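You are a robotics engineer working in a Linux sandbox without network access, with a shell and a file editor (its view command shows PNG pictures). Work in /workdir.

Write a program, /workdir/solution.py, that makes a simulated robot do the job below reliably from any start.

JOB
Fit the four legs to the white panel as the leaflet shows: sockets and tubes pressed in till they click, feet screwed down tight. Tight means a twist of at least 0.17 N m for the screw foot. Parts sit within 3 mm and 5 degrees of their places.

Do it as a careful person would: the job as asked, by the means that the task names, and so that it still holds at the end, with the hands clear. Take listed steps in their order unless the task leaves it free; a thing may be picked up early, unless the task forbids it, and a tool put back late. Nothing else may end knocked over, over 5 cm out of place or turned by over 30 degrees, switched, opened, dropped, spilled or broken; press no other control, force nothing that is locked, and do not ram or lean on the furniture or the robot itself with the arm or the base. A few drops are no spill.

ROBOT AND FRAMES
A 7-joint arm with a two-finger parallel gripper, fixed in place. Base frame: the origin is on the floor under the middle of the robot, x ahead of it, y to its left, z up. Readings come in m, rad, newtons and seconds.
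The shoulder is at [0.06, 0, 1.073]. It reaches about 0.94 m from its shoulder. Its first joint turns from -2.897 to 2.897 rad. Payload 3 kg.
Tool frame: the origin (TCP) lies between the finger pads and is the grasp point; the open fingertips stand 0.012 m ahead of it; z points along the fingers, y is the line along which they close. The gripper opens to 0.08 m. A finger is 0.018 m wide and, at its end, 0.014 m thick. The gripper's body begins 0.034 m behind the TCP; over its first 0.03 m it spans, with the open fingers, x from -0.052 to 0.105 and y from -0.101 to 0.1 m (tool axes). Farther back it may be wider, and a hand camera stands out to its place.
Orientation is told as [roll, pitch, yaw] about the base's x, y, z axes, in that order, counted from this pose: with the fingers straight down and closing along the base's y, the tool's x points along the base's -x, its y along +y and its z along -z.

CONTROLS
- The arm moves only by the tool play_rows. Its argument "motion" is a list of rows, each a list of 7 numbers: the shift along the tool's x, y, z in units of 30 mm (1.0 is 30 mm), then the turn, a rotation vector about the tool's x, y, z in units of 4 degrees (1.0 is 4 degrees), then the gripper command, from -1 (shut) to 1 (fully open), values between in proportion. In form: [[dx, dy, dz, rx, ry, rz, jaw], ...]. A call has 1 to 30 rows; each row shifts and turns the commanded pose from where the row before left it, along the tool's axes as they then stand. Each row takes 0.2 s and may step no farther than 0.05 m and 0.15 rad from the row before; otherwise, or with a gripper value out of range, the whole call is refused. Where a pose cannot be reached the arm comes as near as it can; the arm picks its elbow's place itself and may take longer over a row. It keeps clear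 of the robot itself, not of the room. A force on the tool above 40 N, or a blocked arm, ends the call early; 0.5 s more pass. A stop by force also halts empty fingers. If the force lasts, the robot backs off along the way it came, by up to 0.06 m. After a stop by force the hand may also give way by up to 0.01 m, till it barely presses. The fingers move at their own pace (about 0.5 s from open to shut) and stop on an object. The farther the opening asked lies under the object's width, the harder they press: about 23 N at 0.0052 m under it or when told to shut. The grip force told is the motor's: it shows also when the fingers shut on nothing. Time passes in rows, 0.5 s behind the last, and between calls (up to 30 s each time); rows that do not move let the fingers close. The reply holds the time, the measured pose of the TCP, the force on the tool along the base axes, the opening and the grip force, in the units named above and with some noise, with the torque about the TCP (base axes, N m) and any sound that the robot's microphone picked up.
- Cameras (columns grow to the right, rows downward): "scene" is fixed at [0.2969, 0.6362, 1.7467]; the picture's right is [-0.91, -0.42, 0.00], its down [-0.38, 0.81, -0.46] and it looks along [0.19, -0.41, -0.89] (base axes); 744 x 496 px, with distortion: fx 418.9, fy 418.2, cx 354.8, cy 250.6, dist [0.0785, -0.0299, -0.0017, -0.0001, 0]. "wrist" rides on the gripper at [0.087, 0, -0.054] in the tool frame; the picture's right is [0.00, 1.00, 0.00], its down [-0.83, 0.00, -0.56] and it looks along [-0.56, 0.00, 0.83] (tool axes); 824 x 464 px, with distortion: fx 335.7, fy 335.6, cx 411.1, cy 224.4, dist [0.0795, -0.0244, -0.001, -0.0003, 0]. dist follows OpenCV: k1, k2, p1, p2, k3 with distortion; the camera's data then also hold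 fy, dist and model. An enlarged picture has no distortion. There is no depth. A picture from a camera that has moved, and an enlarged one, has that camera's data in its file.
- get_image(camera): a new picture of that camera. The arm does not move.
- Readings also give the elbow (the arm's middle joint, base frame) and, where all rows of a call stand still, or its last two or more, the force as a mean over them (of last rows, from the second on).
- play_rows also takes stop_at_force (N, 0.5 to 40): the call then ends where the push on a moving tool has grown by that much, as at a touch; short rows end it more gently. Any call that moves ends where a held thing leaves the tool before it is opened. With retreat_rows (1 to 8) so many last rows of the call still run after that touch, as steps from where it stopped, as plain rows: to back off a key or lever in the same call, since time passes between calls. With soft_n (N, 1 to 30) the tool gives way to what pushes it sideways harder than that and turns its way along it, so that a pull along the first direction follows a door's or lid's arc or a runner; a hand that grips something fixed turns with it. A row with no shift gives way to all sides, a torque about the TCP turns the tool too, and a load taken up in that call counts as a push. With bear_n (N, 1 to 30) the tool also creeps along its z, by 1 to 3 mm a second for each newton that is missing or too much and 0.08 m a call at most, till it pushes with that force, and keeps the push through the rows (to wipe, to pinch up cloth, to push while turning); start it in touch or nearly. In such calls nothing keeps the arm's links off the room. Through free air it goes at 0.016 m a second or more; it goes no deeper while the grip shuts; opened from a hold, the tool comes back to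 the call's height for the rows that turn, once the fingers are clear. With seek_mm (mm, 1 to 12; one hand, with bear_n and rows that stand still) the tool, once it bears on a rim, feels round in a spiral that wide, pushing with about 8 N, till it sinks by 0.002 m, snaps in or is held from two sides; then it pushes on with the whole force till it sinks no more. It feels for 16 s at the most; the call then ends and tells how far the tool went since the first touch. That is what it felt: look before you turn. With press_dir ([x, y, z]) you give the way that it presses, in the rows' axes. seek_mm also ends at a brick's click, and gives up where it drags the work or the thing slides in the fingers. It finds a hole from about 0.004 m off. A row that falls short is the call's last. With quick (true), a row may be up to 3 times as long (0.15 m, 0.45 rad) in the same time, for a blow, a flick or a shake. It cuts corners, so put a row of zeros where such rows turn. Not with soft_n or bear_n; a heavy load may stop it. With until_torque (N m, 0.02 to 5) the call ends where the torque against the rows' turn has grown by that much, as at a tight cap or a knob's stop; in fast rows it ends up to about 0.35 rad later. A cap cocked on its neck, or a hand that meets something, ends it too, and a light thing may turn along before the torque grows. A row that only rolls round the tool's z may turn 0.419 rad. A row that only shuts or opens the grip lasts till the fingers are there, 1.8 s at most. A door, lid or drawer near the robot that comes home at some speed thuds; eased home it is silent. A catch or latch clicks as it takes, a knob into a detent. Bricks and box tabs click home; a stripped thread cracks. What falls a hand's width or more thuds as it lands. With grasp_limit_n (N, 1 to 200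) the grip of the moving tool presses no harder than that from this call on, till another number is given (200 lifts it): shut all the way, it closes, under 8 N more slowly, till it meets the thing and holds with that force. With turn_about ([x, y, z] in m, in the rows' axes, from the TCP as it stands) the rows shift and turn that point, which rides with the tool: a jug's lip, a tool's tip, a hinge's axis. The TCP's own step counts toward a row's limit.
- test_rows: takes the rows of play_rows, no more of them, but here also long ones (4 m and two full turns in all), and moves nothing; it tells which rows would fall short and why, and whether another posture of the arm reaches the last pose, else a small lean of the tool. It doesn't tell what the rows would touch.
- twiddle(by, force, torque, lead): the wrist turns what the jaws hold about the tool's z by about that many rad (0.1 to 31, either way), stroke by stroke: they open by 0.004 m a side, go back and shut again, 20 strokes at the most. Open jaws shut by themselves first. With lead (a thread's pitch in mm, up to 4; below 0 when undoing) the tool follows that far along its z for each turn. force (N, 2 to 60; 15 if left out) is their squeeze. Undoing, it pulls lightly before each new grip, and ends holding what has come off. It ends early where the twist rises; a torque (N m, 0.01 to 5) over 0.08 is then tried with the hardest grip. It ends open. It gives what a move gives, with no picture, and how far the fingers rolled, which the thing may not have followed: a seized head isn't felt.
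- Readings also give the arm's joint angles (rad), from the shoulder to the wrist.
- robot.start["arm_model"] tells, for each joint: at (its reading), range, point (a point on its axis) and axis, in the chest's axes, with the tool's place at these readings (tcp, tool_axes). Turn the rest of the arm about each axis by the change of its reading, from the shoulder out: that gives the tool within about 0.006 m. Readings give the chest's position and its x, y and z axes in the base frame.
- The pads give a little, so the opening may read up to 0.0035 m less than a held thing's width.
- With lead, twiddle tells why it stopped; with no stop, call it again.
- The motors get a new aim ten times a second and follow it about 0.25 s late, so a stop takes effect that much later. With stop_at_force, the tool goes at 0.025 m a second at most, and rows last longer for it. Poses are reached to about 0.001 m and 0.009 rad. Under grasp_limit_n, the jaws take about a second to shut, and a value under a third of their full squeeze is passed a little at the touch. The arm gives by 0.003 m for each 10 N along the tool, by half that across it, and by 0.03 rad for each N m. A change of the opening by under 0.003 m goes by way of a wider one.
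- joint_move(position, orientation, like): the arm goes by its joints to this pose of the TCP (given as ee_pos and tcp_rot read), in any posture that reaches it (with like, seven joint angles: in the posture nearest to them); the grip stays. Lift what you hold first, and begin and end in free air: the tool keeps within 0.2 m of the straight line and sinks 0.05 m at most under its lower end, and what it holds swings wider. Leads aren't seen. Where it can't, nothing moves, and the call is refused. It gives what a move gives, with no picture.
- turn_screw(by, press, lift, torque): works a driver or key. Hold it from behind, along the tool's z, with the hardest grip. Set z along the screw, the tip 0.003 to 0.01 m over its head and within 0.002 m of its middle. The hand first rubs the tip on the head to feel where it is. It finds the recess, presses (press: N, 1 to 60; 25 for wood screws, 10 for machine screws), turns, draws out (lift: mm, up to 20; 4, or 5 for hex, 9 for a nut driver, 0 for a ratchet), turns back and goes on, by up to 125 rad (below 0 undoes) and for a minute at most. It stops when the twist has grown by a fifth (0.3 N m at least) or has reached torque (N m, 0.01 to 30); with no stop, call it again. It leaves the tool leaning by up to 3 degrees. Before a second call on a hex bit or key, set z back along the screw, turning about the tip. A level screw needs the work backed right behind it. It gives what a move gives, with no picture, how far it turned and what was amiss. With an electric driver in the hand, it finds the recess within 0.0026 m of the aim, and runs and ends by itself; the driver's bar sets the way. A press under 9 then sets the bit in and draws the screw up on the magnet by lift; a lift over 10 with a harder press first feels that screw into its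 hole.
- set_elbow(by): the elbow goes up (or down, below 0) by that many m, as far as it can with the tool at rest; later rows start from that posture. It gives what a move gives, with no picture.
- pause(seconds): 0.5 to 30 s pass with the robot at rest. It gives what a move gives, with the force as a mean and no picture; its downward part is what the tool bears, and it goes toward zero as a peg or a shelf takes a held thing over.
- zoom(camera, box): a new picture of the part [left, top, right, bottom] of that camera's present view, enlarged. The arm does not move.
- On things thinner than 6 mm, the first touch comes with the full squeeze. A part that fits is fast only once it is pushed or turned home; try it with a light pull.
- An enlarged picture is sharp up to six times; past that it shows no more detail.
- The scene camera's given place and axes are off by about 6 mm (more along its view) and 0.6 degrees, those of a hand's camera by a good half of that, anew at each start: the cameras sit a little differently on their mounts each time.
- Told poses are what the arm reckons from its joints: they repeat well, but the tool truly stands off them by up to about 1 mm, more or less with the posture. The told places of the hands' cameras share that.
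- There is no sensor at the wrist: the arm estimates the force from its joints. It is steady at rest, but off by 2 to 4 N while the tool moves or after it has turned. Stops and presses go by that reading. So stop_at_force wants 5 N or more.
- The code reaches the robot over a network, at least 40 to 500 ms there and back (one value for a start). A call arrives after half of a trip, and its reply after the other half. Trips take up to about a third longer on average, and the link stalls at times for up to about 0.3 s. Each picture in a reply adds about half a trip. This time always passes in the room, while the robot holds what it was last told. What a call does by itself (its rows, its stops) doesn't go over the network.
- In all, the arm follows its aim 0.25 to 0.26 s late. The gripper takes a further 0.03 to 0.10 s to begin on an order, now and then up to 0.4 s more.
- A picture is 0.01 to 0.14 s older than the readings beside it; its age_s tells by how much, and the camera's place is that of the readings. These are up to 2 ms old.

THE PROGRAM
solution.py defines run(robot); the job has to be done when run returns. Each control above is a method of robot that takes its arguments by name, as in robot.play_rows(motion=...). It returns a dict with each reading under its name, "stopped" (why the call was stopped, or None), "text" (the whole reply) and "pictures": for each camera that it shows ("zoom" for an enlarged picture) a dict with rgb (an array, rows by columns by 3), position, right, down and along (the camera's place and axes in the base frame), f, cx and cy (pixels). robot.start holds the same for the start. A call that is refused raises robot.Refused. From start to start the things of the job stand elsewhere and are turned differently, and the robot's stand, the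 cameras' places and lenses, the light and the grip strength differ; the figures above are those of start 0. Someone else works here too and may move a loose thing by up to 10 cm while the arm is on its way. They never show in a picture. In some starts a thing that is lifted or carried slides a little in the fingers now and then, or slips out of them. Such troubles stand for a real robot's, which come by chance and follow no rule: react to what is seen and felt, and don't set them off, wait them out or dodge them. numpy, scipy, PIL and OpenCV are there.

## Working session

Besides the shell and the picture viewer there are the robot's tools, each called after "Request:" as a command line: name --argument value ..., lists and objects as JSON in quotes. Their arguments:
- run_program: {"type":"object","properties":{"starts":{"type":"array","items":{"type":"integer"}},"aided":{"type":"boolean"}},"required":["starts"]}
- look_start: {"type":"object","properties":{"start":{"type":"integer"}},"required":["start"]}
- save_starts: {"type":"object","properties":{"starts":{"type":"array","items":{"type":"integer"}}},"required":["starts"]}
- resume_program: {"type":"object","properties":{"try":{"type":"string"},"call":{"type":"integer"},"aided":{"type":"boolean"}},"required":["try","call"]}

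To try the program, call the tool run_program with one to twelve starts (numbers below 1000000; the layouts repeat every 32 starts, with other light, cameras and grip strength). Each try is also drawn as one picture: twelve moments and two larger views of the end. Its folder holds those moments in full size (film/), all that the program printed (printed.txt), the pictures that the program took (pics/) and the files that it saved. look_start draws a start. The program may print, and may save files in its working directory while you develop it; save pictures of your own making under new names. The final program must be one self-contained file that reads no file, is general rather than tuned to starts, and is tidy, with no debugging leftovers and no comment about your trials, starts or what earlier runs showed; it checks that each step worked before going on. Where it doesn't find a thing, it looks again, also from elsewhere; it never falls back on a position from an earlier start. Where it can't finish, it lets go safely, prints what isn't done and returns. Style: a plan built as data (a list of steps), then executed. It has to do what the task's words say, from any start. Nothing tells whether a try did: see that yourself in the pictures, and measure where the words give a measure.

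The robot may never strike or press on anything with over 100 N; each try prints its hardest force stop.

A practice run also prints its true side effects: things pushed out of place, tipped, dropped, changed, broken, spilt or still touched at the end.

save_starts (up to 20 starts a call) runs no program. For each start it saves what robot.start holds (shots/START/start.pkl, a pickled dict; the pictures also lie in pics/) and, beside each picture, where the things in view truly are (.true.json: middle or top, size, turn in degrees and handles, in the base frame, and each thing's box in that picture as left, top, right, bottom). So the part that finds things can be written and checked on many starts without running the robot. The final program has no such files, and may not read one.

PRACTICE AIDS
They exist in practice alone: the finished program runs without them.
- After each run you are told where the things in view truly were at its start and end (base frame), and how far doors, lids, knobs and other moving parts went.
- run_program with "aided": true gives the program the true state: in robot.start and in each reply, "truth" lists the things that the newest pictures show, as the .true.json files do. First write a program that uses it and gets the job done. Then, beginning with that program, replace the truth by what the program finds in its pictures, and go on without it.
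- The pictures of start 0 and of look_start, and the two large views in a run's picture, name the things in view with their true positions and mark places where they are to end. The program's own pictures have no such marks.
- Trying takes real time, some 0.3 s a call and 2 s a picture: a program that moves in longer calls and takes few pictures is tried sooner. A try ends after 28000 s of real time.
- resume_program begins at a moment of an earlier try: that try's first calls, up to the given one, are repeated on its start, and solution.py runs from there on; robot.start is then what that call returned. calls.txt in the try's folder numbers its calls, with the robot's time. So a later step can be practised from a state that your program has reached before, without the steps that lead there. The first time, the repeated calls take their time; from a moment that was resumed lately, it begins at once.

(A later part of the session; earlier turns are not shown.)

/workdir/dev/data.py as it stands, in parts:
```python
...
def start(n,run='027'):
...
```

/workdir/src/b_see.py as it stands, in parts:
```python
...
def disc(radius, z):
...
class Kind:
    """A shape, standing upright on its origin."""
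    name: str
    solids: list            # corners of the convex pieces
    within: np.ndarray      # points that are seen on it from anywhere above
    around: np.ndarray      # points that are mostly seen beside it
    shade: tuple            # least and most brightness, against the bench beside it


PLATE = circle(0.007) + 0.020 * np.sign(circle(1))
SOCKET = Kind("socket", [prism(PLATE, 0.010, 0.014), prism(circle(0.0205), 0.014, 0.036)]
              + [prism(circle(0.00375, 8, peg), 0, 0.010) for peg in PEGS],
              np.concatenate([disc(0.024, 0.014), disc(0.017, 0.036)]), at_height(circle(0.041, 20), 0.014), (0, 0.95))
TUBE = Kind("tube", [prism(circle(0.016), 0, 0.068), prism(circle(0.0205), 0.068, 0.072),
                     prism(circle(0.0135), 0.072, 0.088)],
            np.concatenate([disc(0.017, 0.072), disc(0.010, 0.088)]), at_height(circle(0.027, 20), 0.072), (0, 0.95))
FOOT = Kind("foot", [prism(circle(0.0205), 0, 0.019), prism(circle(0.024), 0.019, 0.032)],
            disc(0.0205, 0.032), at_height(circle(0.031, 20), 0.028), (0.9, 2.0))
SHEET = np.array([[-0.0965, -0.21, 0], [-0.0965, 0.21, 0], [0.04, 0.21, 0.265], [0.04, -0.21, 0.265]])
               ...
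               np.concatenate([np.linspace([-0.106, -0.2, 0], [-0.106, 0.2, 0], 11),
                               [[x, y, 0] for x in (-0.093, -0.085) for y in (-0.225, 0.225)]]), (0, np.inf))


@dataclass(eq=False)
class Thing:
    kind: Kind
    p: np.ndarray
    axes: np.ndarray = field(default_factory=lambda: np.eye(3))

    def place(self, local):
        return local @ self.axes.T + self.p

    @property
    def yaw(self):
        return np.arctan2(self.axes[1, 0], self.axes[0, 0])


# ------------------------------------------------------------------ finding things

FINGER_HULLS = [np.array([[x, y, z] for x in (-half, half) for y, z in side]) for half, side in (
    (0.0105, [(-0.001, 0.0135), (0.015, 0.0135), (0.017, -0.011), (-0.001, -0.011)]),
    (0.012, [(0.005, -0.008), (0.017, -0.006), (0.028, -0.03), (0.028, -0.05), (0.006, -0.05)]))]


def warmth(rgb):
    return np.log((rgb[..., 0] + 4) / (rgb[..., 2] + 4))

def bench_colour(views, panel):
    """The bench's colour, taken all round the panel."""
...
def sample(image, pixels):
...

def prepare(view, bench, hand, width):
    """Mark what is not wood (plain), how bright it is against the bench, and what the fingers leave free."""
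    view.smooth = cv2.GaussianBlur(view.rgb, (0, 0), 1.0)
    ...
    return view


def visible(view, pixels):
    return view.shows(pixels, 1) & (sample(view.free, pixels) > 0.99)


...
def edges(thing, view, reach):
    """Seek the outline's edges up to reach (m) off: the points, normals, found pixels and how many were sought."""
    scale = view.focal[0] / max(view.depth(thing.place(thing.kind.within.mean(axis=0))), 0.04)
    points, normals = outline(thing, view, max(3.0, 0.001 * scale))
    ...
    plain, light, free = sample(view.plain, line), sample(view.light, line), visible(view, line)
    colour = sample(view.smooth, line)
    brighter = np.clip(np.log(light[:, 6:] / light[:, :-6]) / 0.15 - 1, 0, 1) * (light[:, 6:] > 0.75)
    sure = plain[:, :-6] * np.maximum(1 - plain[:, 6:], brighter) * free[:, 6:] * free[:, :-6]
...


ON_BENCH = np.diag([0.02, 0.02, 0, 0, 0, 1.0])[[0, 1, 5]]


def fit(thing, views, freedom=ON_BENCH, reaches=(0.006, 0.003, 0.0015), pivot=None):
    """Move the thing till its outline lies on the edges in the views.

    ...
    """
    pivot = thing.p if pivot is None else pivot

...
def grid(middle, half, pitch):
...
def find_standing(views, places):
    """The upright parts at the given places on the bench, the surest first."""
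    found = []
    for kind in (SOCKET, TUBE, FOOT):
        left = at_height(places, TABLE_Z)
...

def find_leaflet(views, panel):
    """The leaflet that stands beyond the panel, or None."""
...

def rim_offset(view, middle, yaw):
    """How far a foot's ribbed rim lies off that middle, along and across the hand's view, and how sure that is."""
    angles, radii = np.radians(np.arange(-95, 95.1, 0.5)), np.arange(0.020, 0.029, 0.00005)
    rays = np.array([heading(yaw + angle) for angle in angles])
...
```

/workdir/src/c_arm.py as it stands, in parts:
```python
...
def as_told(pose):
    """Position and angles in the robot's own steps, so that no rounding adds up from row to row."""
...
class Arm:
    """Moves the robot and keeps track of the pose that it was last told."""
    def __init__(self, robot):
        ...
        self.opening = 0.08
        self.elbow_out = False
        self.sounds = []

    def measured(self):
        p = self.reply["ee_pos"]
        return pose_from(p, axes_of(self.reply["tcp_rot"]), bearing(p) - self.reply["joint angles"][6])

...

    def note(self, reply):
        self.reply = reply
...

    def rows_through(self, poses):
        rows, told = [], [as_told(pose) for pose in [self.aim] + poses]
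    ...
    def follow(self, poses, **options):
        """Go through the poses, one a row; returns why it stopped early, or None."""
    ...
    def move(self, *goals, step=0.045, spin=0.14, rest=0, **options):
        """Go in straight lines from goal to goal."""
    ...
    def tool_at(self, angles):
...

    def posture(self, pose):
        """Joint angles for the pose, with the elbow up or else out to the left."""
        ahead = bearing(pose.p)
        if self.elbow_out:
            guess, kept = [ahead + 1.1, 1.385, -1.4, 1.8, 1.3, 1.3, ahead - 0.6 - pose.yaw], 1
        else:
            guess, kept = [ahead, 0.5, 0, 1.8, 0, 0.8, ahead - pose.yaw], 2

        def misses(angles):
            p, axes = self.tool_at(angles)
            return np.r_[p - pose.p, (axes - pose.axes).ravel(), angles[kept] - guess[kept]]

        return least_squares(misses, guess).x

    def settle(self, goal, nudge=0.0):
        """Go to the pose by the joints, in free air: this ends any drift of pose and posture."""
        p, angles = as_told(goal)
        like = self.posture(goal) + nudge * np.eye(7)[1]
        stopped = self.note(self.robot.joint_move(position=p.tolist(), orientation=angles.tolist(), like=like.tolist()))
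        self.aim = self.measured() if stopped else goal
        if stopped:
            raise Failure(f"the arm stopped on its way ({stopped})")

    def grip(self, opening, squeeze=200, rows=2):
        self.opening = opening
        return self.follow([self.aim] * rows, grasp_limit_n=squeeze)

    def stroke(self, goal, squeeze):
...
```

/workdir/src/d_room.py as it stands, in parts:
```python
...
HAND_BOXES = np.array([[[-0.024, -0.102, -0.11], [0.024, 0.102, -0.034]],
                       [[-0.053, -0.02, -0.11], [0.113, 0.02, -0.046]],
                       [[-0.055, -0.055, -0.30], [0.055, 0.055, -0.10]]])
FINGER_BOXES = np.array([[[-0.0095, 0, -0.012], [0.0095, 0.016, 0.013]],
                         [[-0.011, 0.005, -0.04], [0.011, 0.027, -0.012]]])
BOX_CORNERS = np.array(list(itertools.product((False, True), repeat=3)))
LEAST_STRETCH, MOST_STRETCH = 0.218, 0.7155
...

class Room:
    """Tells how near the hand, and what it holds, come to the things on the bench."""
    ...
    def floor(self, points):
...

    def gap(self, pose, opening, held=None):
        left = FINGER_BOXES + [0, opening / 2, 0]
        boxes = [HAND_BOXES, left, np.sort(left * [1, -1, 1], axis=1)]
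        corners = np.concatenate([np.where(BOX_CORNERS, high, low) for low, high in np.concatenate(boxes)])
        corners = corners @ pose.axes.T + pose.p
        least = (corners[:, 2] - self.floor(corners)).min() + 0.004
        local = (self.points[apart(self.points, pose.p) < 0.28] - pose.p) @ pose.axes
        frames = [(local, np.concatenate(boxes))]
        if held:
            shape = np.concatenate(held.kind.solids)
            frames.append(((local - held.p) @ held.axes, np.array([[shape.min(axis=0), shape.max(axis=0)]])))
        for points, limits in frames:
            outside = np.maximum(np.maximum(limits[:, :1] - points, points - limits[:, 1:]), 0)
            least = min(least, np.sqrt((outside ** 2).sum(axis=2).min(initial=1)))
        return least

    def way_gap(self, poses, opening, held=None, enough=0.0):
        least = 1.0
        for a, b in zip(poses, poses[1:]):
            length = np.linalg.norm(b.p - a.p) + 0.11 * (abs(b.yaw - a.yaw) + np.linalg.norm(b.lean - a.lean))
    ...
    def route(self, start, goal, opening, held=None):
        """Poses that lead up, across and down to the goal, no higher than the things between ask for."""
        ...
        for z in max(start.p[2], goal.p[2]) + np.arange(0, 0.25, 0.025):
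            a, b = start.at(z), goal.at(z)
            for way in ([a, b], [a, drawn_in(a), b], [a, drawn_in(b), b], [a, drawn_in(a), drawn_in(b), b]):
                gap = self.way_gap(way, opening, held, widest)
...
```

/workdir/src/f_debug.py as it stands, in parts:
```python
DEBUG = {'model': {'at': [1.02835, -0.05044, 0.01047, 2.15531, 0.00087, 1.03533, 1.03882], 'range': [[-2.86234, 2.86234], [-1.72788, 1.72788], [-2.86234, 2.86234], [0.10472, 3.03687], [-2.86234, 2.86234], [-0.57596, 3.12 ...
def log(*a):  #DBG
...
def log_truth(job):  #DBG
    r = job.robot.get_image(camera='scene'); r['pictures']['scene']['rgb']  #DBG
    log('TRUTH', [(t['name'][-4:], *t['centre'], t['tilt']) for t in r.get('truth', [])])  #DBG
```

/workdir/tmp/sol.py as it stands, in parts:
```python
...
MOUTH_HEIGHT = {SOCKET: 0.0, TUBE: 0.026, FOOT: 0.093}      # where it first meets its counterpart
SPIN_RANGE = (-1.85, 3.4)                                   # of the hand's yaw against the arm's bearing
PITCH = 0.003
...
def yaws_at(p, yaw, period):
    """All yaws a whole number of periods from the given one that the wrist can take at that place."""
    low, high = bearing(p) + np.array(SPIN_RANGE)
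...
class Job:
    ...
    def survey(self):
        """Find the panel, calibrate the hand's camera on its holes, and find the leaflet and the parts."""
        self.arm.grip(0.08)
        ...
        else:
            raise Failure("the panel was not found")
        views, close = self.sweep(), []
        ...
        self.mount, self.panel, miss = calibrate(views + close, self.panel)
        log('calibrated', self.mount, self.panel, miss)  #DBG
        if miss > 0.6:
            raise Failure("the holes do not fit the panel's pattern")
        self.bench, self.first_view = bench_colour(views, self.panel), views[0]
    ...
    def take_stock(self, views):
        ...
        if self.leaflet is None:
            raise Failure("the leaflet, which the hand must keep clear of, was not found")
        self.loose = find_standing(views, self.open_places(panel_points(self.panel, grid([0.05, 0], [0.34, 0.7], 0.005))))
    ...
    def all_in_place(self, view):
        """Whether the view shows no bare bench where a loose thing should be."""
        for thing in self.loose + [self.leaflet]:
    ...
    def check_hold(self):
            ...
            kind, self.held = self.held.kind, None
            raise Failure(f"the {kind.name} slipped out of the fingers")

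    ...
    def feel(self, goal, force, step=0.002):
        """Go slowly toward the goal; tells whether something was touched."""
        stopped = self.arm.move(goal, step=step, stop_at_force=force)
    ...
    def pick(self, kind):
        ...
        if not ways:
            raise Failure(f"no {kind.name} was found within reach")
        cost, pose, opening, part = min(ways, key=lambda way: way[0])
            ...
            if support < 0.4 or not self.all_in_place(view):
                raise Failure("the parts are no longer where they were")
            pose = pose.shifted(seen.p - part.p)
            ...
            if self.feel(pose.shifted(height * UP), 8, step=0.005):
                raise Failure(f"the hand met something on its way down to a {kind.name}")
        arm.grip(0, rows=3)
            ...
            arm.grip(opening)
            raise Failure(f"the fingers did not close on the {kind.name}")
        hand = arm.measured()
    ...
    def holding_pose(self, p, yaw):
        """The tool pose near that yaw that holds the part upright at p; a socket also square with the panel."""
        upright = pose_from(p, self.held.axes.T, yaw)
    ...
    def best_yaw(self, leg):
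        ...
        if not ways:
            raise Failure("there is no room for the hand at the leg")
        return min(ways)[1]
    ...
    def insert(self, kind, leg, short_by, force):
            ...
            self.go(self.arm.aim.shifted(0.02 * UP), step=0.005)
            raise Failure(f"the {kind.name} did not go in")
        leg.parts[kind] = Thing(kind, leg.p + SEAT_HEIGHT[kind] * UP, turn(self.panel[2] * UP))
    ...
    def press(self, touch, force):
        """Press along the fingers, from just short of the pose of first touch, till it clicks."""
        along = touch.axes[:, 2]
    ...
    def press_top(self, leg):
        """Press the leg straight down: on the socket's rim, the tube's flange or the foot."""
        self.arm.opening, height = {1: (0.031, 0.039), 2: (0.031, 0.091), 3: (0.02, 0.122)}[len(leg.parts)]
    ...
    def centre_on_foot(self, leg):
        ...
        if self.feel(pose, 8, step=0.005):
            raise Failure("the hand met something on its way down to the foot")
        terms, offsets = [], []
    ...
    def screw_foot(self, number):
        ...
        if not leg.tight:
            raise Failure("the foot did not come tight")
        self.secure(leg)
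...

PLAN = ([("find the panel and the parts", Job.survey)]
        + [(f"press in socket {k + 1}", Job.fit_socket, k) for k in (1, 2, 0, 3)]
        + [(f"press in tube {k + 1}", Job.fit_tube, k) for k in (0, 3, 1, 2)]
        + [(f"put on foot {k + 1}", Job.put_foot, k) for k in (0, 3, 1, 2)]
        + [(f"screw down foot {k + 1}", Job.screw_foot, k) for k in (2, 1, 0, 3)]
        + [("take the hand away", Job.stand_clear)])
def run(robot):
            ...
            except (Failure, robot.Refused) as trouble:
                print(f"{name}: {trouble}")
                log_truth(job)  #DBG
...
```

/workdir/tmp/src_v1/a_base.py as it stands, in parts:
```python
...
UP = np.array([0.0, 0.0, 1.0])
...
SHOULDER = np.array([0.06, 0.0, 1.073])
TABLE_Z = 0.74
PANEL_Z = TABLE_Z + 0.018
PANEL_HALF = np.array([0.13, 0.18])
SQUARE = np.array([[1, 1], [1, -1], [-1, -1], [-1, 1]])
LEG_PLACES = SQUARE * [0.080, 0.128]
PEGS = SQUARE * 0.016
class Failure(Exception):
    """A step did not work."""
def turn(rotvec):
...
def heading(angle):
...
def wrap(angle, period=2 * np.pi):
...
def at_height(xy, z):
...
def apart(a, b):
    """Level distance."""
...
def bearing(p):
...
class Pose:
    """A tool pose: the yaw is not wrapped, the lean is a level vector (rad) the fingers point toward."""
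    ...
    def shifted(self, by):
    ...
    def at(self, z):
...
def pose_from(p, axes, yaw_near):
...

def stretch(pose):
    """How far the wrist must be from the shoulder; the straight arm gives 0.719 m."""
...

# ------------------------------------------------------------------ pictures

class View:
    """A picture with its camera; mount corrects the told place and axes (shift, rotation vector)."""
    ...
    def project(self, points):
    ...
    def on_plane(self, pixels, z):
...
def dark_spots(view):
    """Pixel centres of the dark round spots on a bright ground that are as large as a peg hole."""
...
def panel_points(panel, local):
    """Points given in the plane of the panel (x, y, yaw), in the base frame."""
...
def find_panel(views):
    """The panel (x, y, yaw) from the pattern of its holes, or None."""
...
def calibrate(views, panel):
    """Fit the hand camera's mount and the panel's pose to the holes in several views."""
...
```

View /workdir/tmp/a.png

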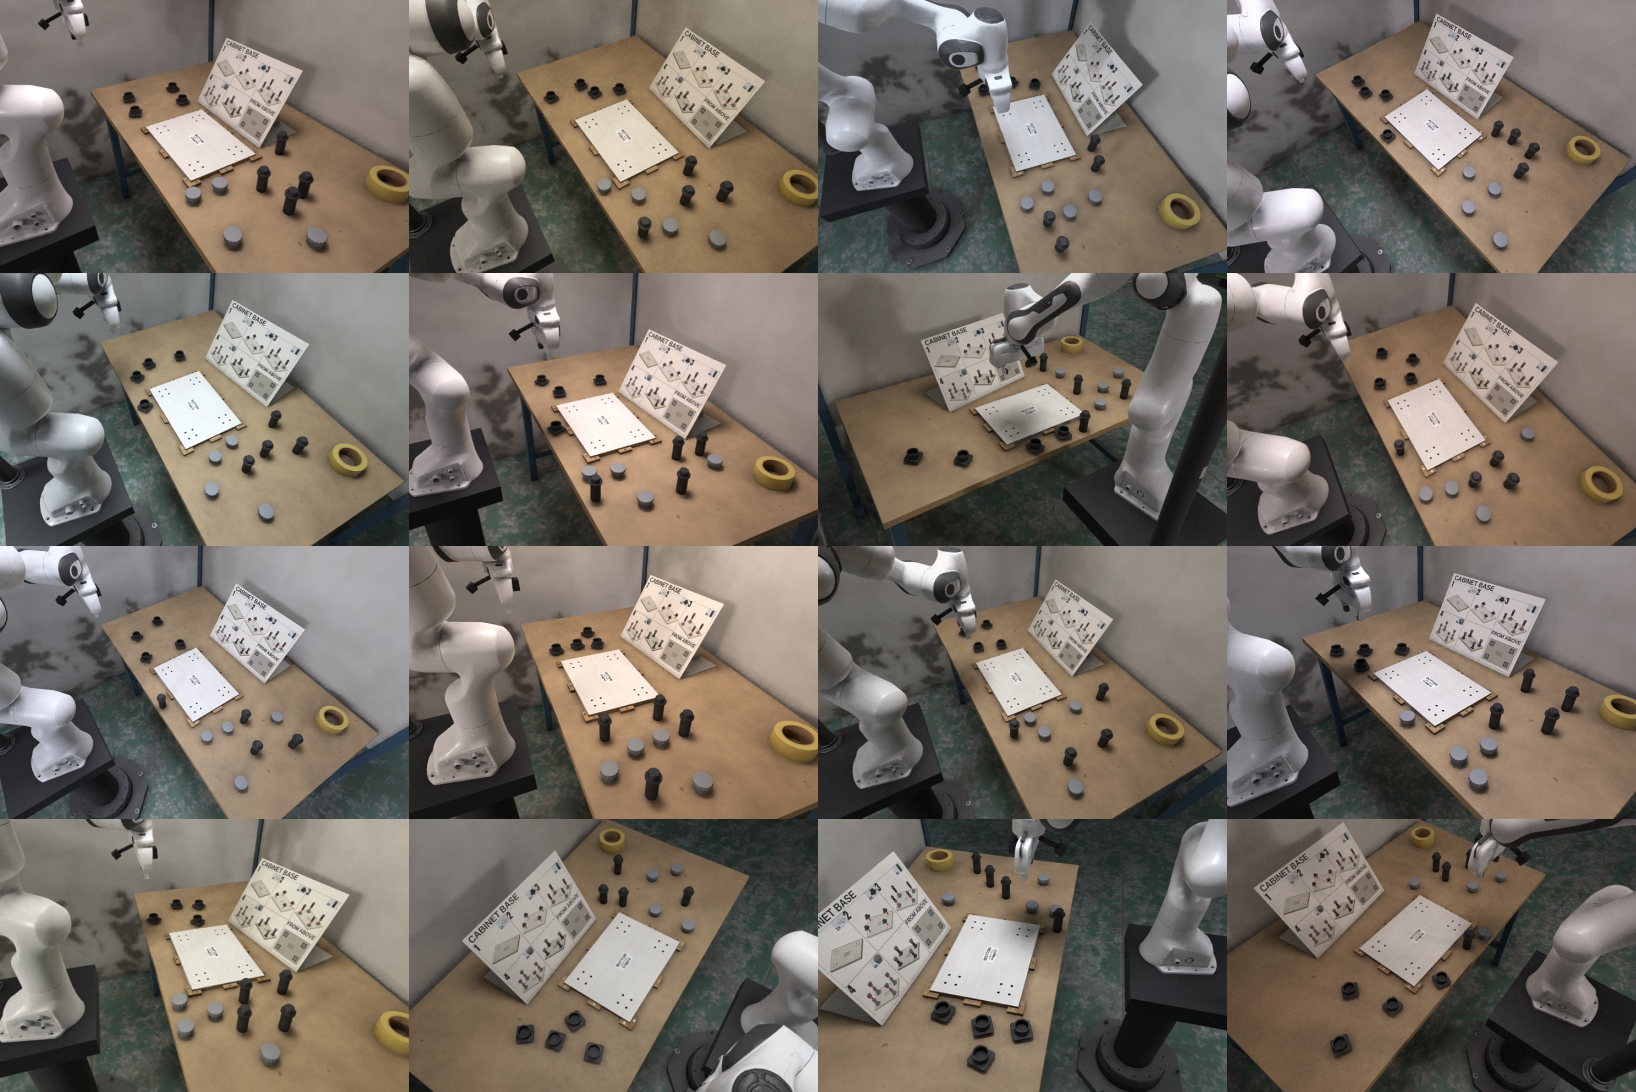

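```bash
cd /workdir && cp -r src tmp/src_v2 && python - <<'E'
import re
def sub(path, old, new, count=1):
    s=open(path).read(); assert old in s,(path,old); open(path,'w').write(s.replace(old,new,count))
def cut(path, start, end=None, new=''):
    s=open(path).read(); i=s.index(start); j=len(s) if end is None else s.index(end,i); open(path,'w').write(s[:i]+new+s[j:])
A,B,C,D='src/a_base.py','src/b_see.py','src/c_arm.py','src/d_room.py'
cut(A,'def stretch(pose):','# ------------------------------------------------------------------ pictures','''def wrist_of(pose):
    """The middle of the arm's wrist, and the axis about which it bends."""
    along = pose.axes[:, 2]
    flange = pose.p - 0.207 * along
    axis = np.cross(along, flange - SHOULDER)
    axis /= np.linalg.norm(axis)
    return flange - 0.088 * np.cross(axis, along), axis


def stretch(pose):
    """How far the wrist must be from the shoulder; the straight arm gives 0.719 m."""
    return np.linalg.norm(wrist_of(pose)[0] - SHOULDER)


''')
cut(B,'\n\ndef rim_offset')
sub(B,'''    shade: tuple            # least and most brightness, against the bench beside it
''','''    shade: tuple            # least and most brightness, against the bench beside it

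    @property
    def corners(self):
        return np.concatenate(self.solids)
''')
sub(B,'''    @property
    def yaw(self):
        return np.arctan2(self.axes[1, 0], self.axes[0, 0])
''','''    @property
    def middle(self):
        return self.place(self.kind.corners[:, 2].max() / 2 * UP)

    @property
    def tilt(self):
        return np.arccos(np.clip(self.axes[2, 2], -1, 1))


def resting(kind, place, axes):
    """A part so turned, with its middle over the place and its lowest point at the place's height."""
    part = Thing(kind, np.zeros(3), axes)
    return Thing(kind, place - at_height(part.middle, part.place(kind.corners)[:, 2].min()), axes)
''')
sub(B,'''(0, np.inf))
''','''(0, np.inf))
PARTS = (SOCKET, TUBE, FOOT)
SIDE_TILTS = {SOCKET: (0.94, 1.86), TUBE: (1.50,), FOOT: (1.48,)}   # of its axis, where a part lies on its side
''')
cut(B,'def prepare(','def visible(','''def hide(view, corners):
    if view.depth(corners).min() > 0.02:
        cv2.fillConvexPoly(view.free, cv2.convexHull(view.project(corners).astype(np.int32)), 0)


def prepare(view, bench, hidden=()):
    """Mark what is not wood (plain), how bright it is, and what the fingers and hidden things leave free."""
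    smooth = cv2.GaussianBlur(view.rgb, (0, 0), 1.0)
    view.linear = cv2.GaussianBlur(view.rgb ** 2.2, (0, 0), 1.0)
    view.plain = np.clip((warmth(bench) - warmth(smooth) - 0.05) / 0.13, 0, 1)
    view.light = (smooth[..., 2] + 4) / (bench[2] + 4)
    view.free = np.ones(view.plain.shape, np.float32)
    for corners, side in itertools.product(FINGER_HULLS, (1, -1)):
        hide(view, (corners + [0, view.width / 2, 0]) * [1, side, 1] @ view.hand.axes.T + view.hand.p)
    for thing in hidden:
        for corners in thing.kind.solids:
            hide(view, thing.place(corners))
    return view


''')
sub(B,'colour = sample(view.smooth, line)','colour = sample(view.linear, line)')
sub(B,' * (light[:, 6:] > 0.75)','')
sub(B,"scale = view.focal[0] / max(view.depth(thing.place(thing.kind.within.mean(axis=0))), 0.04)","scale = view.focal[0] / max(view.depth(thing.middle), 0.04)")
sub(B,"pivot = thing.p if pivot is None else pivot","pivot = thing.middle if pivot is None else pivot")
sub(B,'''ON_BENCH = np.diag([0.02, 0.02, 0, 0, 0, 1.0])[[0, 1, 5]]
''','''ANY_WAY = np.diag([0.02, 0.02, 0.005, 0.2, 0.2, 1.0])
ON_BENCH = ANY_WAY[[0, 1, 5]]
''')
sub(B,"for kind in (SOCKET, TUBE, FOOT):","for kind in PARTS:")
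sub(B,'def find_leaflet(','''def mean_over(views, images, points):
    """For each point, the mean of the images over the views that show it; it sinks where few do."""
    total, count = np.zeros((2,) + points.shape[:-1])
    for view, image in zip(views, images):
        pixels = view.project(points)
        shown = visible(view, pixels)
        total += sample(image, pixels) * shown
        count += shown
    return total / (count + 0.3)


def bare_places(views, places):
    """The places that have bare bench all round them."""
    wood = mean_over(views, [1 - view.plain for view in views], places[:, None] + disc(0.08, 0))
    return places[wood.min(axis=1) > 0.5]


def find_strays(views, places, panel):
    """The places, on the bench or the panel, where something lies that is neither; the surest first."""
    top = panel_points(panel, SQUARE * (PANEL_HALF + 0.002))
    board = np.linspace(top, np.roll(top, 1, axis=0), 12).reshape(-1, 3)
    odd = []
    for view in views:
        inside = np.zeros(view.plain.shape, np.uint8)
        pixels = view.project(np.concatenate([board, at_height(board, TABLE_Z)]))
        cv2.fillConvexPoly(inside, cv2.convexHull(pixels.astype(np.int32)), 1)
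        white = np.median(view.light[inside > 0]) if inside.any() else 1
        odd.append(view.plain * np.where(inside, np.clip((0.85 - view.light / white) / 0.15, 0, 1), 1))
    scores = mean_over(views, odd, places + 0.018 * UP)
    places = places[scores > 0.6]
    scores = (mean_over(views, odd, places[:, None] + disc(0.011, 0.018)).mean(axis=1)
              * mean_over(views, [1 - image for image in odd], places[:, None] + disc(0.09, 0)).mean(axis=1) ** 0.5)
    found = []
    while len(scores) and scores.max() > 0.45 and len(found) < 4:
        near = apart(places, places[scores.argmax()]) < 0.06
        found.append(places[near & (scores > 0.8 * scores.max())].mean(axis=0))
        scores[near] = 0
    return found


def identify(kinds, place, views):
    """Which part lies at the place and how: the part, and the share of its outline that the views bear out."""
    guesses = []
    for kind in kinds:
        spins = np.radians([0, 30, 60] if kind is SOCKET else [0])
        ways = [*itertools.product((0, np.pi), spins), *itertools.product(SIDE_TILTS[kind], np.arange(10) * np.pi / 5)]
        guesses += [resting(kind, place, turn(spin * UP) @ turn([0, tilt, 0])) for tilt, spin in ways]
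    flat = sorted((fit(guess, views, reaches=(0.012, 0.006, 0.003, 0.0015)) for guess in guesses), key=lambda r: -r[1])
    propped = max((fit(part, views, ANY_WAY) for part, _ in flat[:6]), key=lambda r: r[1])
    log('  identify', [(t.kind.name, round(np.degrees(t.tilt)), round(float(s), 2)) for t, s in flat[:5] + [propped]])  #DBG
    return propped if propped[1] > flat[0][1] + 0.08 else flat[0]


def find_leaflet(''')

sub(C,"        self.elbow_out = False\n","")
cut(C,'    def note(self, reply):','    def rows_through','''    def listen(self, reply):
        heard = reply.get("heard") or []
        self.sounds += heard.replace(",", " ").split() if isinstance(heard, str) else list(heard)
        return reply

    def note(self, reply):
        self.reply = self.listen(reply)
        return reply["stopped"]

''')
cut(C,'    def posture(self, pose):',None,'''    def posture(self, pose):
        """Joint angles for the pose with the elbow up, or None where the joints do not go that far."""
        ahead = bearing(wrist_of(pose)[0])

        def misses(angles):
            p, axes = self.tool_at(angles)
            return np.r_[p - pose.p, (axes - pose.axes).ravel(), angles[2]]

        best = least_squares(misses, [ahead, 0.5, 0, 1.8, 0, 0.8, ahead - pose.yaw], max_nfev=40)
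        low, high = self.model["range"].T
        return best.x if best.cost < 1e-7 and (best.x > low + 0.02).all() and (best.x < high - 0.02).all() else None

    def settle(self, goal):
        """Go to the pose by the joints, in free air: this ends any drift of pose and posture."""
        p, angles = as_told(goal)
        like = self.posture(goal)
        if like is None:
            raise Failure("the pose is out of reach")
        stopped = self.note(self.robot.joint_move(position=p.tolist(), orientation=angles.tolist(), like=like.tolist()))
        self.aim = self.measured() if stopped else goal
        if stopped:
            raise Failure(f"the arm stopped on its way ({stopped})")

    def grip(self, opening, squeeze=200, rows=2):
        self.opening = min(opening, 0.08)
        return self.follow([self.aim] * rows, grasp_limit_n=squeeze)
''')

cut(D,'    def gap(self','    def way_gap','''    def gap(self, pose, opening, held=None):
        axes, (wrist, bend) = pose.axes, wrist_of(pose)
        near = self.points[apart(self.points, pose.p) < 0.36]
        left = FINGER_BOXES + [0, opening / 2, 0]
        bodies = [(pose.p, axes, np.concatenate([HAND_BOXES, left, np.sort(left * [1, -1, 1], axis=1)]))]
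        if held:
            shape = held.kind.corners
            bodies.append((pose.p + axes @ held.p, axes @ held.axes, np.array([[shape.min(axis=0), shape.max(axis=0)]])))
        balls = wrist + np.outer([-0.075, 0, 0.075], bend)
        least = min(np.linalg.norm(near - balls[:, None], axis=2).min(initial=1), balls[:, 2].min() - PANEL_Z) - 0.055
        for origin, frame, boxes in bodies:
            corners = np.where(BOX_CORNERS, boxes[:, 1:], boxes[:, :1]) @ frame.T + origin
            local = (near - origin) @ frame
            outside = np.maximum(np.maximum(boxes[:, :1] - local, local - boxes[:, 1:]), 0)
            least = min(least, (corners[..., 2] - self.floor(corners)).min() + 0.004,
                        np.sqrt((outside ** 2).sum(axis=2).min(initial=1)))
        return least

''')
sub(D,"            a, b = start.at(z), goal.at(z)\n","            a, b = within_reach(start.at(z)), within_reach(goal.at(z))\n")
sub(D,"class Room:",'''def within_reach(pose):
    """The pose, moved toward or away from the robot by as much as the arm needs."""
    for _ in range(4):
        excess = stretch(pose) - np.clip(stretch(pose), LEAST_STRETCH + 0.002, MOST_STRETCH)
        pose = pose.shifted(-excess * heading(bearing(pose.p)))
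    return pose


class Room:''')
E
cat > src/e_job.py <<'E'


# ------------------------------------------------------------------ the job

GRIPS = {SOCKET: ((0.029, 0.0407), (0.011, 0.054)),         # height and width: from its top, from its underside
         TUBE: ((0.086, 0.0266), (0.010, 0.032)),
         FOOT: ((0.027, 0.048), (0.004, 0.041))}
SEAT_HEIGHT = {SOCKET: -0.010, TUBE: 0.005, FOOT: 0.077}    # of the part's underside over the panel
MOUTH_HEIGHT = {SOCKET: 0.0, TUBE: 0.026, FOOT: 0.093}      # where it first meets its counterpart
SEEN_TOO_FAR = {SOCKET: 0.0006, TUBE: 0.0003, FOOT: 0.0}    # by this much the camera misplaces a held part
SPIN_RANGE = (-1.85, 3.4)                                   # of the hand's yaw against the arm's bearing
PITCH = 0.003
THREAD = 6 * np.pi
STROKE = 4.6
TIGHT = 0.4                                                 # N m as read: 0.17, and the reading's error on top
ATTEMPTS = 6


def yaws_at(p, yaw, period):
    """All yaws a whole number of periods from the given one that the wrist can take at that place."""
    low, high = bearing(p) + np.array(SPIN_RANGE)
    return np.arange(low + (yaw - low) % period, high, period)


@dataclass
class Option:
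    """One way to do something: the poses that it needs, the fingers' opening there and what speaks against it."""
    cost: float
    way: list
    opening: float


@dataclass(eq=False)
class Leg:
    p: np.ndarray
    parts: dict = field(default_factory=dict)
    turned: float = 0.0
    tight: bool = False

    def lead_left(self, by=0.0):
        """How far the foot has yet to go down its thread, after turning by that much more."""
        return PITCH * max(0.0, THREAD - self.turned - by) / (2 * np.pi)

    def seat(self, kind):
        return self.p + (SEAT_HEIGHT[kind] + (kind is FOOT) * self.lead_left()) * UP


def grasps(part):
    """Ways to take a part, however it lies; the nearer to its top the hand comes from, the better."""
    for spin, slant in itertools.product(np.arange(24) * np.pi / 12, np.arange(-31, 32) / 10):
        askew = abs(wrap(spin, np.pi / 2)) if part.kind is SOCKET else 0
        axes = part.axes @ Pose(part.p, spin, slant * heading(spin)).axes
        if axes[2, 2] > -0.55 or abs(axes[2, 1]) > 0.25 or (askew > 0.01 and abs(slant) > 1):
            continue
        height, width = GRIPS[part.kind][int(abs(slant) > 1.75)]
        if part.kind is not FOOT:
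            height += max(0.0, 0.013 * (np.cos(slant) - 1) + 0.009 * abs(np.sin(slant)))
        p = part.place(height * UP)
        pose = pose_from(p, axes, bearing(p) + np.mean(SPIN_RANGE))
        if SPIN_RANGE[0] < pose.yaw - bearing(p) < SPIN_RANGE[1]:
            cost = (2 * abs(slant) + 50 * max(0, stretch(pose) - 0.695) + 0.3 * askew + 2 * abs(axes[2, 1])
                    + 0.08 * abs(pose.yaw - bearing(p)))
            yield Option(cost, [pose, pose.shifted(0.08 * UP)], width + 0.016)


class Job:
    def __init__(self, robot):
        self.robot = robot
        self.arm = Arm(robot)
        self.mount = np.zeros(6)
        self.panel = self.bench = self.leaflet = self.bare = None
        self.legs, self.loose = [], []
        self.held = None        # the part in the fingers, in the tool's frame
        self.sweeps = 0

    def fitted(self):
        return [part for leg in self.legs for part in leg.parts.values()]

    def things(self, without=()):
        return [thing for thing in self.loose + self.fitted() + [self.leaflet] if thing not in without]

    def missing(self):
        return [kind for kind in PARTS if sum(thing.kind is kind for thing in self.things()) < len(self.legs)]

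    def room(self, without=()):
        return Room(self.panel, self.things(without))

    def in_place(self, kind, leg):
        return Thing(kind, leg.seat(kind), turn(self.panel[2] * UP))

    # -------------------------------------------------------------- moving

    def check_hold(self):
        if self.held and self.arm.width < 0.015:
            kind, self.held = self.held.kind, None
            raise Failure(f"the {kind.name} slipped out of the fingers")

    def go(self, *goals, **options):
        stopped = self.arm.move(*goals, **options)
        self.check_hold()
        if stopped:
            raise Failure(f"the arm stopped on its way ({stopped})")

    def travel(self, goal):
        opening = self.arm.width if self.held else max(self.arm.width, self.arm.opening)
        self.go(*self.room().route(self.arm.aim, goal, opening, self.held), step=0.035 if self.held else 0.045)
        self.arm.settle(goal)
        self.go(goal, rest=2)

    def feel(self, goal, force, step=0.005):
        """Go slowly toward the goal; tells whether something was touched."""
        stopped = self.arm.move(goal, step=step, stop_at_force=force)
        self.check_hold()
        return bool(stopped)

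    def choose(self, options, without=()):
        """The best of the options that the arm reaches and has room for, or None."""
        room, best = self.room(without), None
        for option in sorted(options, key=lambda option: option.cost):
            if best and option.cost >= best.cost:
                break
            gap = room.way_gap(option.way, option.opening, enough=0.003)
            cost = option.cost + 150 * max(0, 0.015 - gap)
            if gap > 0.003 and not (best and cost >= best.cost):
                if all(self.arm.posture(pose) is not None for pose in option.way):
                    best = replace(option, cost=cost)
        return best

    def let_go(self):
        self.held = None
        self.arm.grip(max(self.arm.opening, self.arm.width + 0.014 * (self.arm.opening == 0)))
        self.go(within_reach(self.arm.aim.shifted(0.04 * UP)), step=0.01)

    def stand_clear(self):
        ahead = bearing(self.panel)
        self.travel(Pose(at_height(SHOULDER + 0.48 * heading(ahead), 1.0), ahead))
        self.arm.grip(0.08)

    # -------------------------------------------------------------- looking

    def look(self):
        view = View(self.arm.listen(self.robot.get_image(camera="wrist"))["pictures"]["wrist"], self.mount)
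        view.hand, view.width = self.arm.measured(), self.arm.width
        DEBUG.setdefault('looks', []).append((self.arm.reply['t'], view.hand.p, view.hand.yaw, view.hand.lean, view.width))  #DBG
        return view

    def look_from_above(self, angle, distance):
        lean = np.interp(distance, [0.5, 0.66], [-0.3, -0.15]) * heading(angle)
        self.go(self.arm.aim.at(max(self.arm.aim.p[2], 1.05)),
                Pose(at_height(SHOULDER + distance * heading(angle), 1.13), angle, lean), rest=2)
        return self.look()

    def sweep(self):
        """Views of the whole bench, each time from somewhat other places."""
        ahead = bearing(self.panel) + (0, 0.12, -0.12)[self.sweeps % 3]
        self.sweeps += 1
        stations = [(0.66, 0.44), (0.5, 0.66), (0, 0.6), (-0.5, 0.66), (-0.66, 0.44), (0, 0.44)]
        return [self.look_from_above(ahead + angle, distance) for angle, distance in stations]

    def survey(self):
        """Find the panel, calibrate the hand's camera on its holes, and find the leaflet and the parts."""
        self.arm.grip(0.08)
        for angle in np.radians([0, -35, 35, -70, 70]):
            panel = find_panel([self.look_from_above(angle, 0.5)])
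            if panel is not None:
                break
        else:
            raise Failure("the panel was not found")
        self.panel = panel
        views, close = self.sweep(), []
        for k, spin in ((2, 0.4), (1, 1.9), (3, -0.4), (0, -1.4)):
            self.go(Pose(panel_points(panel, LEG_PLACES[k] * [0.7, 1]) + 0.13 * UP, panel[2] + spin), rest=3)
            close.append(self.look())
        mount, panel, miss = calibrate(views + close, panel)
        log('calibrated', mount, panel, miss)  #DBG
        if miss > 0.6:
            raise Failure("the holes do not fit the panel's pattern")
        self.mount, self.panel, self.bench = mount, panel, bench_colour(views, panel)
        self.legs = [Leg(p) for p in panel_points(panel, LEG_PLACES)]
        self.take_stock(views, disturbed=False)

    def places(self, pitch):
        """Places all over the bench and the panel, but for those under and behind the leaflet."""
        places = panel_points(self.panel, grid([0.05, 0], [0.34, 0.7], pitch))
        places[:, 2] = self.room().floor(places)
        local = (places - self.leaflet.p) @ self.leaflet.axes
        return places[(local[:, 0] < SHEET[0, 0] - 0.01) | (abs(local[:, 1]) > SHEET[1, 1] + 0.01)]

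    def take_stock(self, views, disturbed=True):
        """Find the loose parts; whatever is new or lies oddly gets a closer look."""
        leaflet = find_leaflet([prepare(view, self.bench, self.fitted()) for view in views], self.panel)
        if leaflet is None:
            raise Failure("the leaflet, which the hand must keep clear of, was not found")
        self.leaflet = leaflet
        places = self.places(0.005)
        self.bare = bare_places(views, self.places(0.04))
        standing = find_standing(views, places[places[:, 2] == TABLE_Z])
        self.loose = [part for part in standing if not disturbed or any(
            old.kind is part.kind and old.tilt < 0.01 and apart(old.p, part.p) < 0.004 for old in self.loose)]
        log('stock', self.leaflet.p, len(self.bare), [(t.kind.name[0], *t.p[:2].round(3).tolist(), round(float(t.score), 2), int(t in self.loose)) for t in standing])  #DBG
        if self.missing():
            strays = find_strays([prepare(view, self.bench, self.things()) for view in views], places, self.panel)
            seats = [leg.seat(kind) for leg in self.legs for kind in PARTS[len(leg.parts):][:1] if kind in self.missing()]
            log('  strays', strays)  #DBG
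            for place in [part.p for part in standing] + strays + seats:
                if self.missing() and all(apart(place, part.middle) > 0.03 for part in self.loose):
                    self.inspect(place)

    def inspect(self, place):
        """Look at a place from several sides, and note the missing part that lies there, if any."""
        views, options = [], []
        for yaw, height in itertools.product(yaws_at(place, 0, np.pi / 8), (0.13, 0.16, 0.2, 0.25)):
            pose = Pose(place + height * (UP - 0.55 * heading(yaw)), yaw)
            options.append(Option(8 * height + 0.05 * abs(yaw - bearing(place)), [pose], 0.08))
        while len(views) < 3 and (option := self.choose(options)):
            self.travel(option.way[0])
            views.append(prepare(self.look(), self.bench, self.things()))
            options = [other for other in options if abs(wrap(other.way[0].yaw - option.way[0].yaw)) > 1.3]
        if not views:
            return
        part, support = identify(self.missing(), at_height(place, self.room().floor(place)), views)
        log('  inspect', place, len(views), part.kind.name, part.middle, np.degrees(part.tilt), support)  #DBG
        leg = min(self.legs, key=lambda leg: apart(leg.p, place))
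        for kind in PARTS[len(leg.parts):][:1]:
            if kind in self.missing() and apart(leg.p, place) < 0.03:
                if fit(self.in_place(kind, leg), views, 0.01 * ON_BENCH, (0.0015,))[1] > max(0.6, support - 0.05):
                    leg.parts[kind] = self.in_place(kind, leg)
                    return
        if support > 0.55:
            self.loose.append(part)

    def all_in_place(self, view):
        """Whether the view shows no bare bench where a loose thing should be."""
        for thing in self.loose + [self.leaflet]:
            pixels = view.project(thing.place(thing.kind.within))
            pixels = pixels[visible(view, pixels)]
            if len(pixels) > 8 and sample(view.plain, pixels).mean() < 0.6:
                log('missing', thing.kind.name, thing.p)  #DBG
                return False
        return True

    def look_again(self):
        self.stand_clear()
        self.take_stock(self.sweep())

    # -------------------------------------------------------------- picking up

    def pick(self, kind):
        """Take the part of that kind that is easiest to take; one that lies on the panel goes first."""
        arm = self.arm
        ways = [(self.choose(grasps(part), [part]), part) for part in self.loose if part.kind is kind]
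        ways = [(option, part) for option, part in ways if option]
        if not ways:
            raise Failure(f"no {kind.name} was found within reach")
        option, part = min(ways, key=lambda way: (-self.room().floor(way[1].middle), way[0].cost))
        pose, above = option.way
        log('pick', kind.name, part.p, 'tilt', part.tilt, 'yaw', pose.yaw, 'lean', pose.lean, 'cost', option.cost, 'stretch', stretch(pose))  #DBG
        arm.opening = option.opening
        self.travel(above)
        for height in (0.028, 0):
            view = prepare(self.look(), self.bench)
            undisturbed = self.all_in_place(view)
            seen, support = fit(part, [prepare(view, self.bench, self.things([part]))])
            log('  seen', (seen.p - part.p) * 1000, support)  #DBG
            if support < 0.4 or not undisturbed:
                raise Failure("the parts are no longer where they were")
            pose = pose.shifted(seen.place((pose.p - part.p) @ part.axes) - pose.p)
            part.p, part.axes = seen.p, seen.axes
            if self.feel(pose.shifted(height * UP), 8):
                self.loose.remove(part)
                raise Failure(f"the hand met something on its way down to a {kind.name}")
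        arm.grip(0, rows=3)
        self.loose.remove(part)
        log('  width', arm.width)  #DBG
        if abs(arm.width + 0.016 - option.opening) > 0.004:
            raise Failure(f"the fingers did not close on the {kind.name}")
        hand = arm.measured()
        axes = hand.axes.T @ part.axes
        squared = turn(np.cross(axes[:, 2], axes[:, 2] * [1, 0, 1]))
        self.held = Thing(kind, (part.p - hand.p) @ hand.axes * [1, 0, 1], squared @ axes)
        self.go(pose.shifted(0.04 * UP), step=0.01)

    def slant(self):
        """The lean of the hand at which the held part would be upright."""
        return np.arctan2(-self.held.axes[0, 2], -self.held.axes[2, 2])

    def set_down(self):
        """Put the held part on a bare, handy piece of the bench, as nearly upright as the hand allows."""
        lean, options = np.clip(self.slant(), *((-0.95, 1.15) if self.held.p @ self.held.p > 0.004 else (-0.52, 0.95))), []
        for place in self.bare[abs(apart(self.bare, SHOULDER) - 0.53) < 0.15]:
            for yaw in yaws_at(place, bearing(place), np.pi / 4):
                pose = Pose(place, yaw, lean * heading(yaw))
                part = resting(self.held.kind, place, pose.axes @ self.held.axes)
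                pose.p = part.p - pose.axes @ self.held.p
                crowded = sum(max(0, 0.16 - apart(thing.middle, place)) for thing in self.things())
                cost = (apart(place, self.arm.p) + 10 * crowded + abs(apart(place, SHOULDER) - 0.53)
                        + 0.05 * abs(yaw - self.arm.aim.yaw) + 0.3 * max(0, pose.lean @ heading(bearing(place))))
                options.append(Option(cost, [pose, pose.shifted(0.06 * UP)], self.arm.width + 0.016))
        option = self.choose(options)
        if option is None:
            raise Failure(f"there is no room to put the {self.held.kind.name} down")
        pose, above = option.way
        log('set down', pose.p, 'yaw', pose.yaw, 'lean', lean, 'slant', self.slant(), 'cost', option.cost)  #DBG
        self.travel(above)
        touched = self.feel(pose.shifted(0.012 * UP), 6) or self.feel(pose.shifted(-0.004 * UP), 6, step=0.0015)
        log('  touched', touched, (self.arm.p - pose.p) * 1000)  #DBG
        self.let_go()

    def fetch(self, kind):
        """Get a part into the fingers, held from its top; one that cannot be taken so is stood up first."""
        for _ in range(5):
            if not self.held:
                self.pick(kind)
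            if abs(self.slant()) < 0.25:
                return
            self.set_down()
            self.look_again()
        raise Failure(f"the {kind.name} could not be stood up")

    # -------------------------------------------------------------- fitting

    def holding_pose(self, p, yaw):
        """The tool pose near that yaw that holds the part upright at p; a socket also square with the panel."""
        upright = pose_from(p, self.held.axes.T, yaw)
        spin = yaw - upright.yaw
        if self.held.kind is SOCKET:
            spin -= wrap(spin - self.panel[2], np.pi / 2)
        axes = turn(spin * UP) @ upright.axes
        return pose_from(p - axes @ (self.held.p + [SEEN_TOO_FAR[self.held.kind], 0, 0]), axes, yaw)

    def viewing_pose(self, leg):
        """Where the camera shows the held part with its place in front of it, and there is room to go on."""
        kind, options = self.held.kind, []
        for yaw in yaws_at(leg.p, self.panel[2], np.pi / 8):
            pose = self.holding_pose(leg.seat(kind), yaw)
            above = self.holding_pose(leg.p + (MOUTH_HEIGHT[kind] + 0.025) * UP, yaw)
            spin = pose.yaw - bearing(leg.p)
            if SPIN_RANGE[0] < spin < SPIN_RANGE[1]:
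                inward = heading(pose.yaw) @ (at_height(self.panel, PANEL_Z) - leg.p)
                options.append(Option(0.15 * abs(spin) - 4 * inward,
                                      [pose, above, above.shifted(0.04 * heading(pose.yaw))], self.arm.width + 0.016))
        option = self.choose(options, leg.parts.values())
        if option is None:
            raise Failure("there is no room for the hand at the leg")
        return option.way[-1]

    def see_leg(self, leg, view):
        """Measure anew where the leg is, for the panel has some play in its jig."""
        if SOCKET in leg.parts:
            socket = leg.parts[SOCKET]
            seen, support = fit(self.in_place(SOCKET, leg), [prepare(view, self.bench, self.things([socket]))],
                                0.1 * ON_BENCH[:2], (0.003, 0.0015, 0.001))
            log('  socket', (seen.p - leg.p)[:2] * 1000, support)  #DBG
            if support > 0.3:
                leg.p = at_height(seen.p, PANEL_Z)
        elif len(spots := dark_spots(view)):
            holes = leg.p + at_height(PEGS, 0) @ turn(self.panel[2] * UP).T
            offsets = (view.on_plane(spots, PANEL_Z) - holes[:, None]).reshape(-1, 3)
            offsets = offsets[apart(offsets, [0, 0]) < 0.004]
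            log('  holes', len(offsets), offsets[:, :2].sum(axis=0) / max(len(offsets), 1) * 1000)  #DBG
            if len(offsets) >= 2:
                leg.p = leg.p + offsets.mean(axis=0)

    def see_held(self, view):
        """Measure how the part sits in the fingers, where it may have slid."""
        hand, kind = view.hand, self.held.kind
        views = [prepare(view, self.bench, self.things([self.leaflet]))]
        part = Thing(kind, hand.p + hand.axes @ self.held.p, hand.axes @ self.held.axes)
        x, y, z = hand.axes.T
        none = np.zeros(3)
        freedom = np.array([np.r_[0.002 * x, none], np.r_[0.0001 * y, none], np.r_[none, 0.05 * part.axes[:, 2]],
                            np.r_[0.002 * z, none], np.r_[none, 0.003 * x], np.r_[none, 0.06 * y]])
        seen, support = fit(part, views, freedom[:4], (0.002, 0.0015, 0.001), hand.p)
        for slide in (0, 0.007):
            slid = fit(replace(part, p=part.p + slide * z), views, freedom, (0.006, 0.003, 0.0015, 0.001), hand.p)
            if slid[1] > support + 0.1:
                seen, support = slid
                log('  slid')  #DBG
        seen = Thing(kind, (seen.p - hand.p) @ hand.axes, hand.axes.T @ seen.axes)
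        log('  in hand', seen.p * 1000, (seen.p - self.held.p) * 1000, np.degrees(Rotation.from_matrix(seen.axes @ self.held.axes.T).as_rotvec()), support)  #DBG
        if support < 0.3:
            raise Failure(f"it was not seen how the {kind.name} sits in the fingers")
        self.held = seen

    def underside(self):
        hand = self.arm.measured()
        return hand.p + hand.axes @ self.held.p

    def insert(self, kind, leg, short_by, forces):
        """Fetch a part and lower it into its place till it is short_by from its seat, with these forces in turn."""
        self.fetch(kind)
        self.travel(self.viewing_pose(leg))
        view = self.look()
        self.see_leg(leg, view)
        self.see_held(view)
        mouth = self.holding_pose(leg.p + MOUTH_HEIGHT[kind] * UP, self.arm.aim.yaw)
        goal = self.holding_pose(leg.seat(kind) + short_by * UP, mouth.yaw)
        inside = PANEL_Z + MOUTH_HEIGHT[kind] - 0.0032
        self.go(mouth.shifted(0.02 * UP), mouth.shifted(0.008 * UP), step=0.01, rest=1)
        log('  over', (self.underside() - leg.p) * 1000, 'yaw', mouth.yaw, mouth.lean)  #DBG
        for force in forces:
            self.feel(self.arm.aim.at(goal.p[2]), force, step=0.0015)
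            log('  in', (self.underside() - leg.p) * 1000, 'left', self.underside()[2] - leg.seat(kind)[2], self.clicks())  #DBG
            if self.underside()[2] < leg.seat(kind)[2] + max(short_by, 0) + 0.0015:
                break
        if self.underside()[2] > inside:
            self.see_held(self.look())
        if self.underside()[2] > inside:
            self.go(self.arm.aim.shifted(0.02 * UP), step=0.005)
            raise Failure(f"the {kind.name} did not go in")
        leg.parts[kind] = self.in_place(kind, leg)
        self.let_go()

    def clicks(self):
        """How many joints have clicked home and not come apart since."""
        return self.arm.sounds.count("snap") - self.arm.sounds.count("pop")

    def press(self, touch, force):
        """Press along the fingers, from just short of the pose of first touch, till it clicks."""
        along, clicks = touch.axes[:, 2], self.clicks()
        self.feel(touch.shifted(-0.003 * along), 8)
        self.go(self.arm.aim, rest=2)
        idle, first = self.arm.force, (self.arm.aim.p - touch.p) @ along + 0.002
        for depth in np.arange(first, 0.008, 0.001):
            self.go(touch.shifted(depth * along), rest=2)
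            if self.clicks() > clicks or (idle - self.arm.force) @ along > force:
                break
        log('  press', round(depth * 1000), (self.arm.p - touch.p) * 1000, self.arm.force - idle, self.clicks() - clicks)  #DBG
        self.go(touch.shifted(-0.035 * along), step=0.01)

    def press_top(self, leg, force):
        """Press the leg straight down: on the socket's rim, the tube's flange or the foot."""
        opening, height = {1: (0.031, 0.039), 2: (0.031, 0.091), 3: (0.02, 0.122 + leg.lead_left())}[len(leg.parts)]
        option = self.choose([Option(0.1 * abs(yaw - self.arm.aim.yaw), [Pose(leg.p + height * UP, yaw)], opening)
                              for yaw in yaws_at(leg.p, self.arm.aim.yaw, np.pi / 8)], leg.parts.values())
        if option:
            self.arm.opening = opening
            self.travel(option.way[0].shifted(0.03 * UP))
            self.press(option.way[0], force)

    def press_corner(self, leg, force, choice):
        """Press the socket home with one fingertip on a corner of its plate, the handiest being choice 0."""
        corners = []
        for angle in self.panel[2] + np.pi / 4 + np.arange(4) * np.pi / 2:
            options = []
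            for yaw, tilt, side in itertools.product(yaws_at(leg.p, angle, 2 * np.pi), (0.3, 0.45), (1, -1)):
                pose = Pose(leg.p + 0.004 * UP - 0.032 * heading(angle), yaw, tilt * heading(angle))
                pose = pose.shifted(-pose.axes @ [0, side * 0.047, 0.014])
                options.append(Option(-0.3 * pose.lean @ heading(bearing(leg.p)),
                                      [pose, pose.shifted(-0.15 * pose.axes[:, 2])], 0.08))
            corners.append(self.choose(options, [leg.parts[SOCKET]]))
        corners = sorted(filter(None, corners), key=lambda option: option.cost)
        log('corner', [round(option.cost, 2) for option in corners])  #DBG
        if corners:
            touch, back = corners[choice % len(corners)].way
            self.arm.opening = 0.08
            self.travel(back)
            self.press(touch, force)
            self.go(back, step=0.02)

    def secure(self, leg):
        """Press on this leg, and failing that on the others, till every socket and tube has clicked."""
        joints = sum(part.kind is not FOOT for part in self.fitted())
        others = [other for other in self.legs if other.parts and other is not leg]
        for one, choice in [(leg, 0), (leg, 1)] + [(other, 0) for other in others] + [(leg, 2), (leg, 3)]:
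            if self.clicks() < joints:
                self.press_top(one, 8 + 4 * choice)
            if self.clicks() < joints:
                self.press_corner(one, 10, choice)
        if self.clicks() < joints:
            raise Failure("a socket or tube did not click")

    def fit_socket(self, number):
        leg = self.legs[number]
        if SOCKET not in leg.parts:
            self.insert(SOCKET, leg, -0.004, (8, 10, 14))
        self.secure(leg)

    def fit_tube(self, number):
        leg = self.legs[number]
        if TUBE not in leg.parts:
            self.insert(TUBE, leg, 0.005, (7, 7))
        self.secure(leg)

    def put_foot(self, number):
        leg = self.legs[number]
        if FOOT not in leg.parts:
            self.insert(FOOT, leg, 0.002, (6,))
        self.secure(leg)

    # -------------------------------------------------------------- screwing

    def on_foot(self, leg, by=0.0):
        """The pose that grips the foot, that far into a stroke; it sinks a little faster than the thread."""
        height = SEAT_HEIGHT[FOOT] + GRIPS[FOOT][0][0] + leg.lead_left(by) - 0.0007 * by / STROKE
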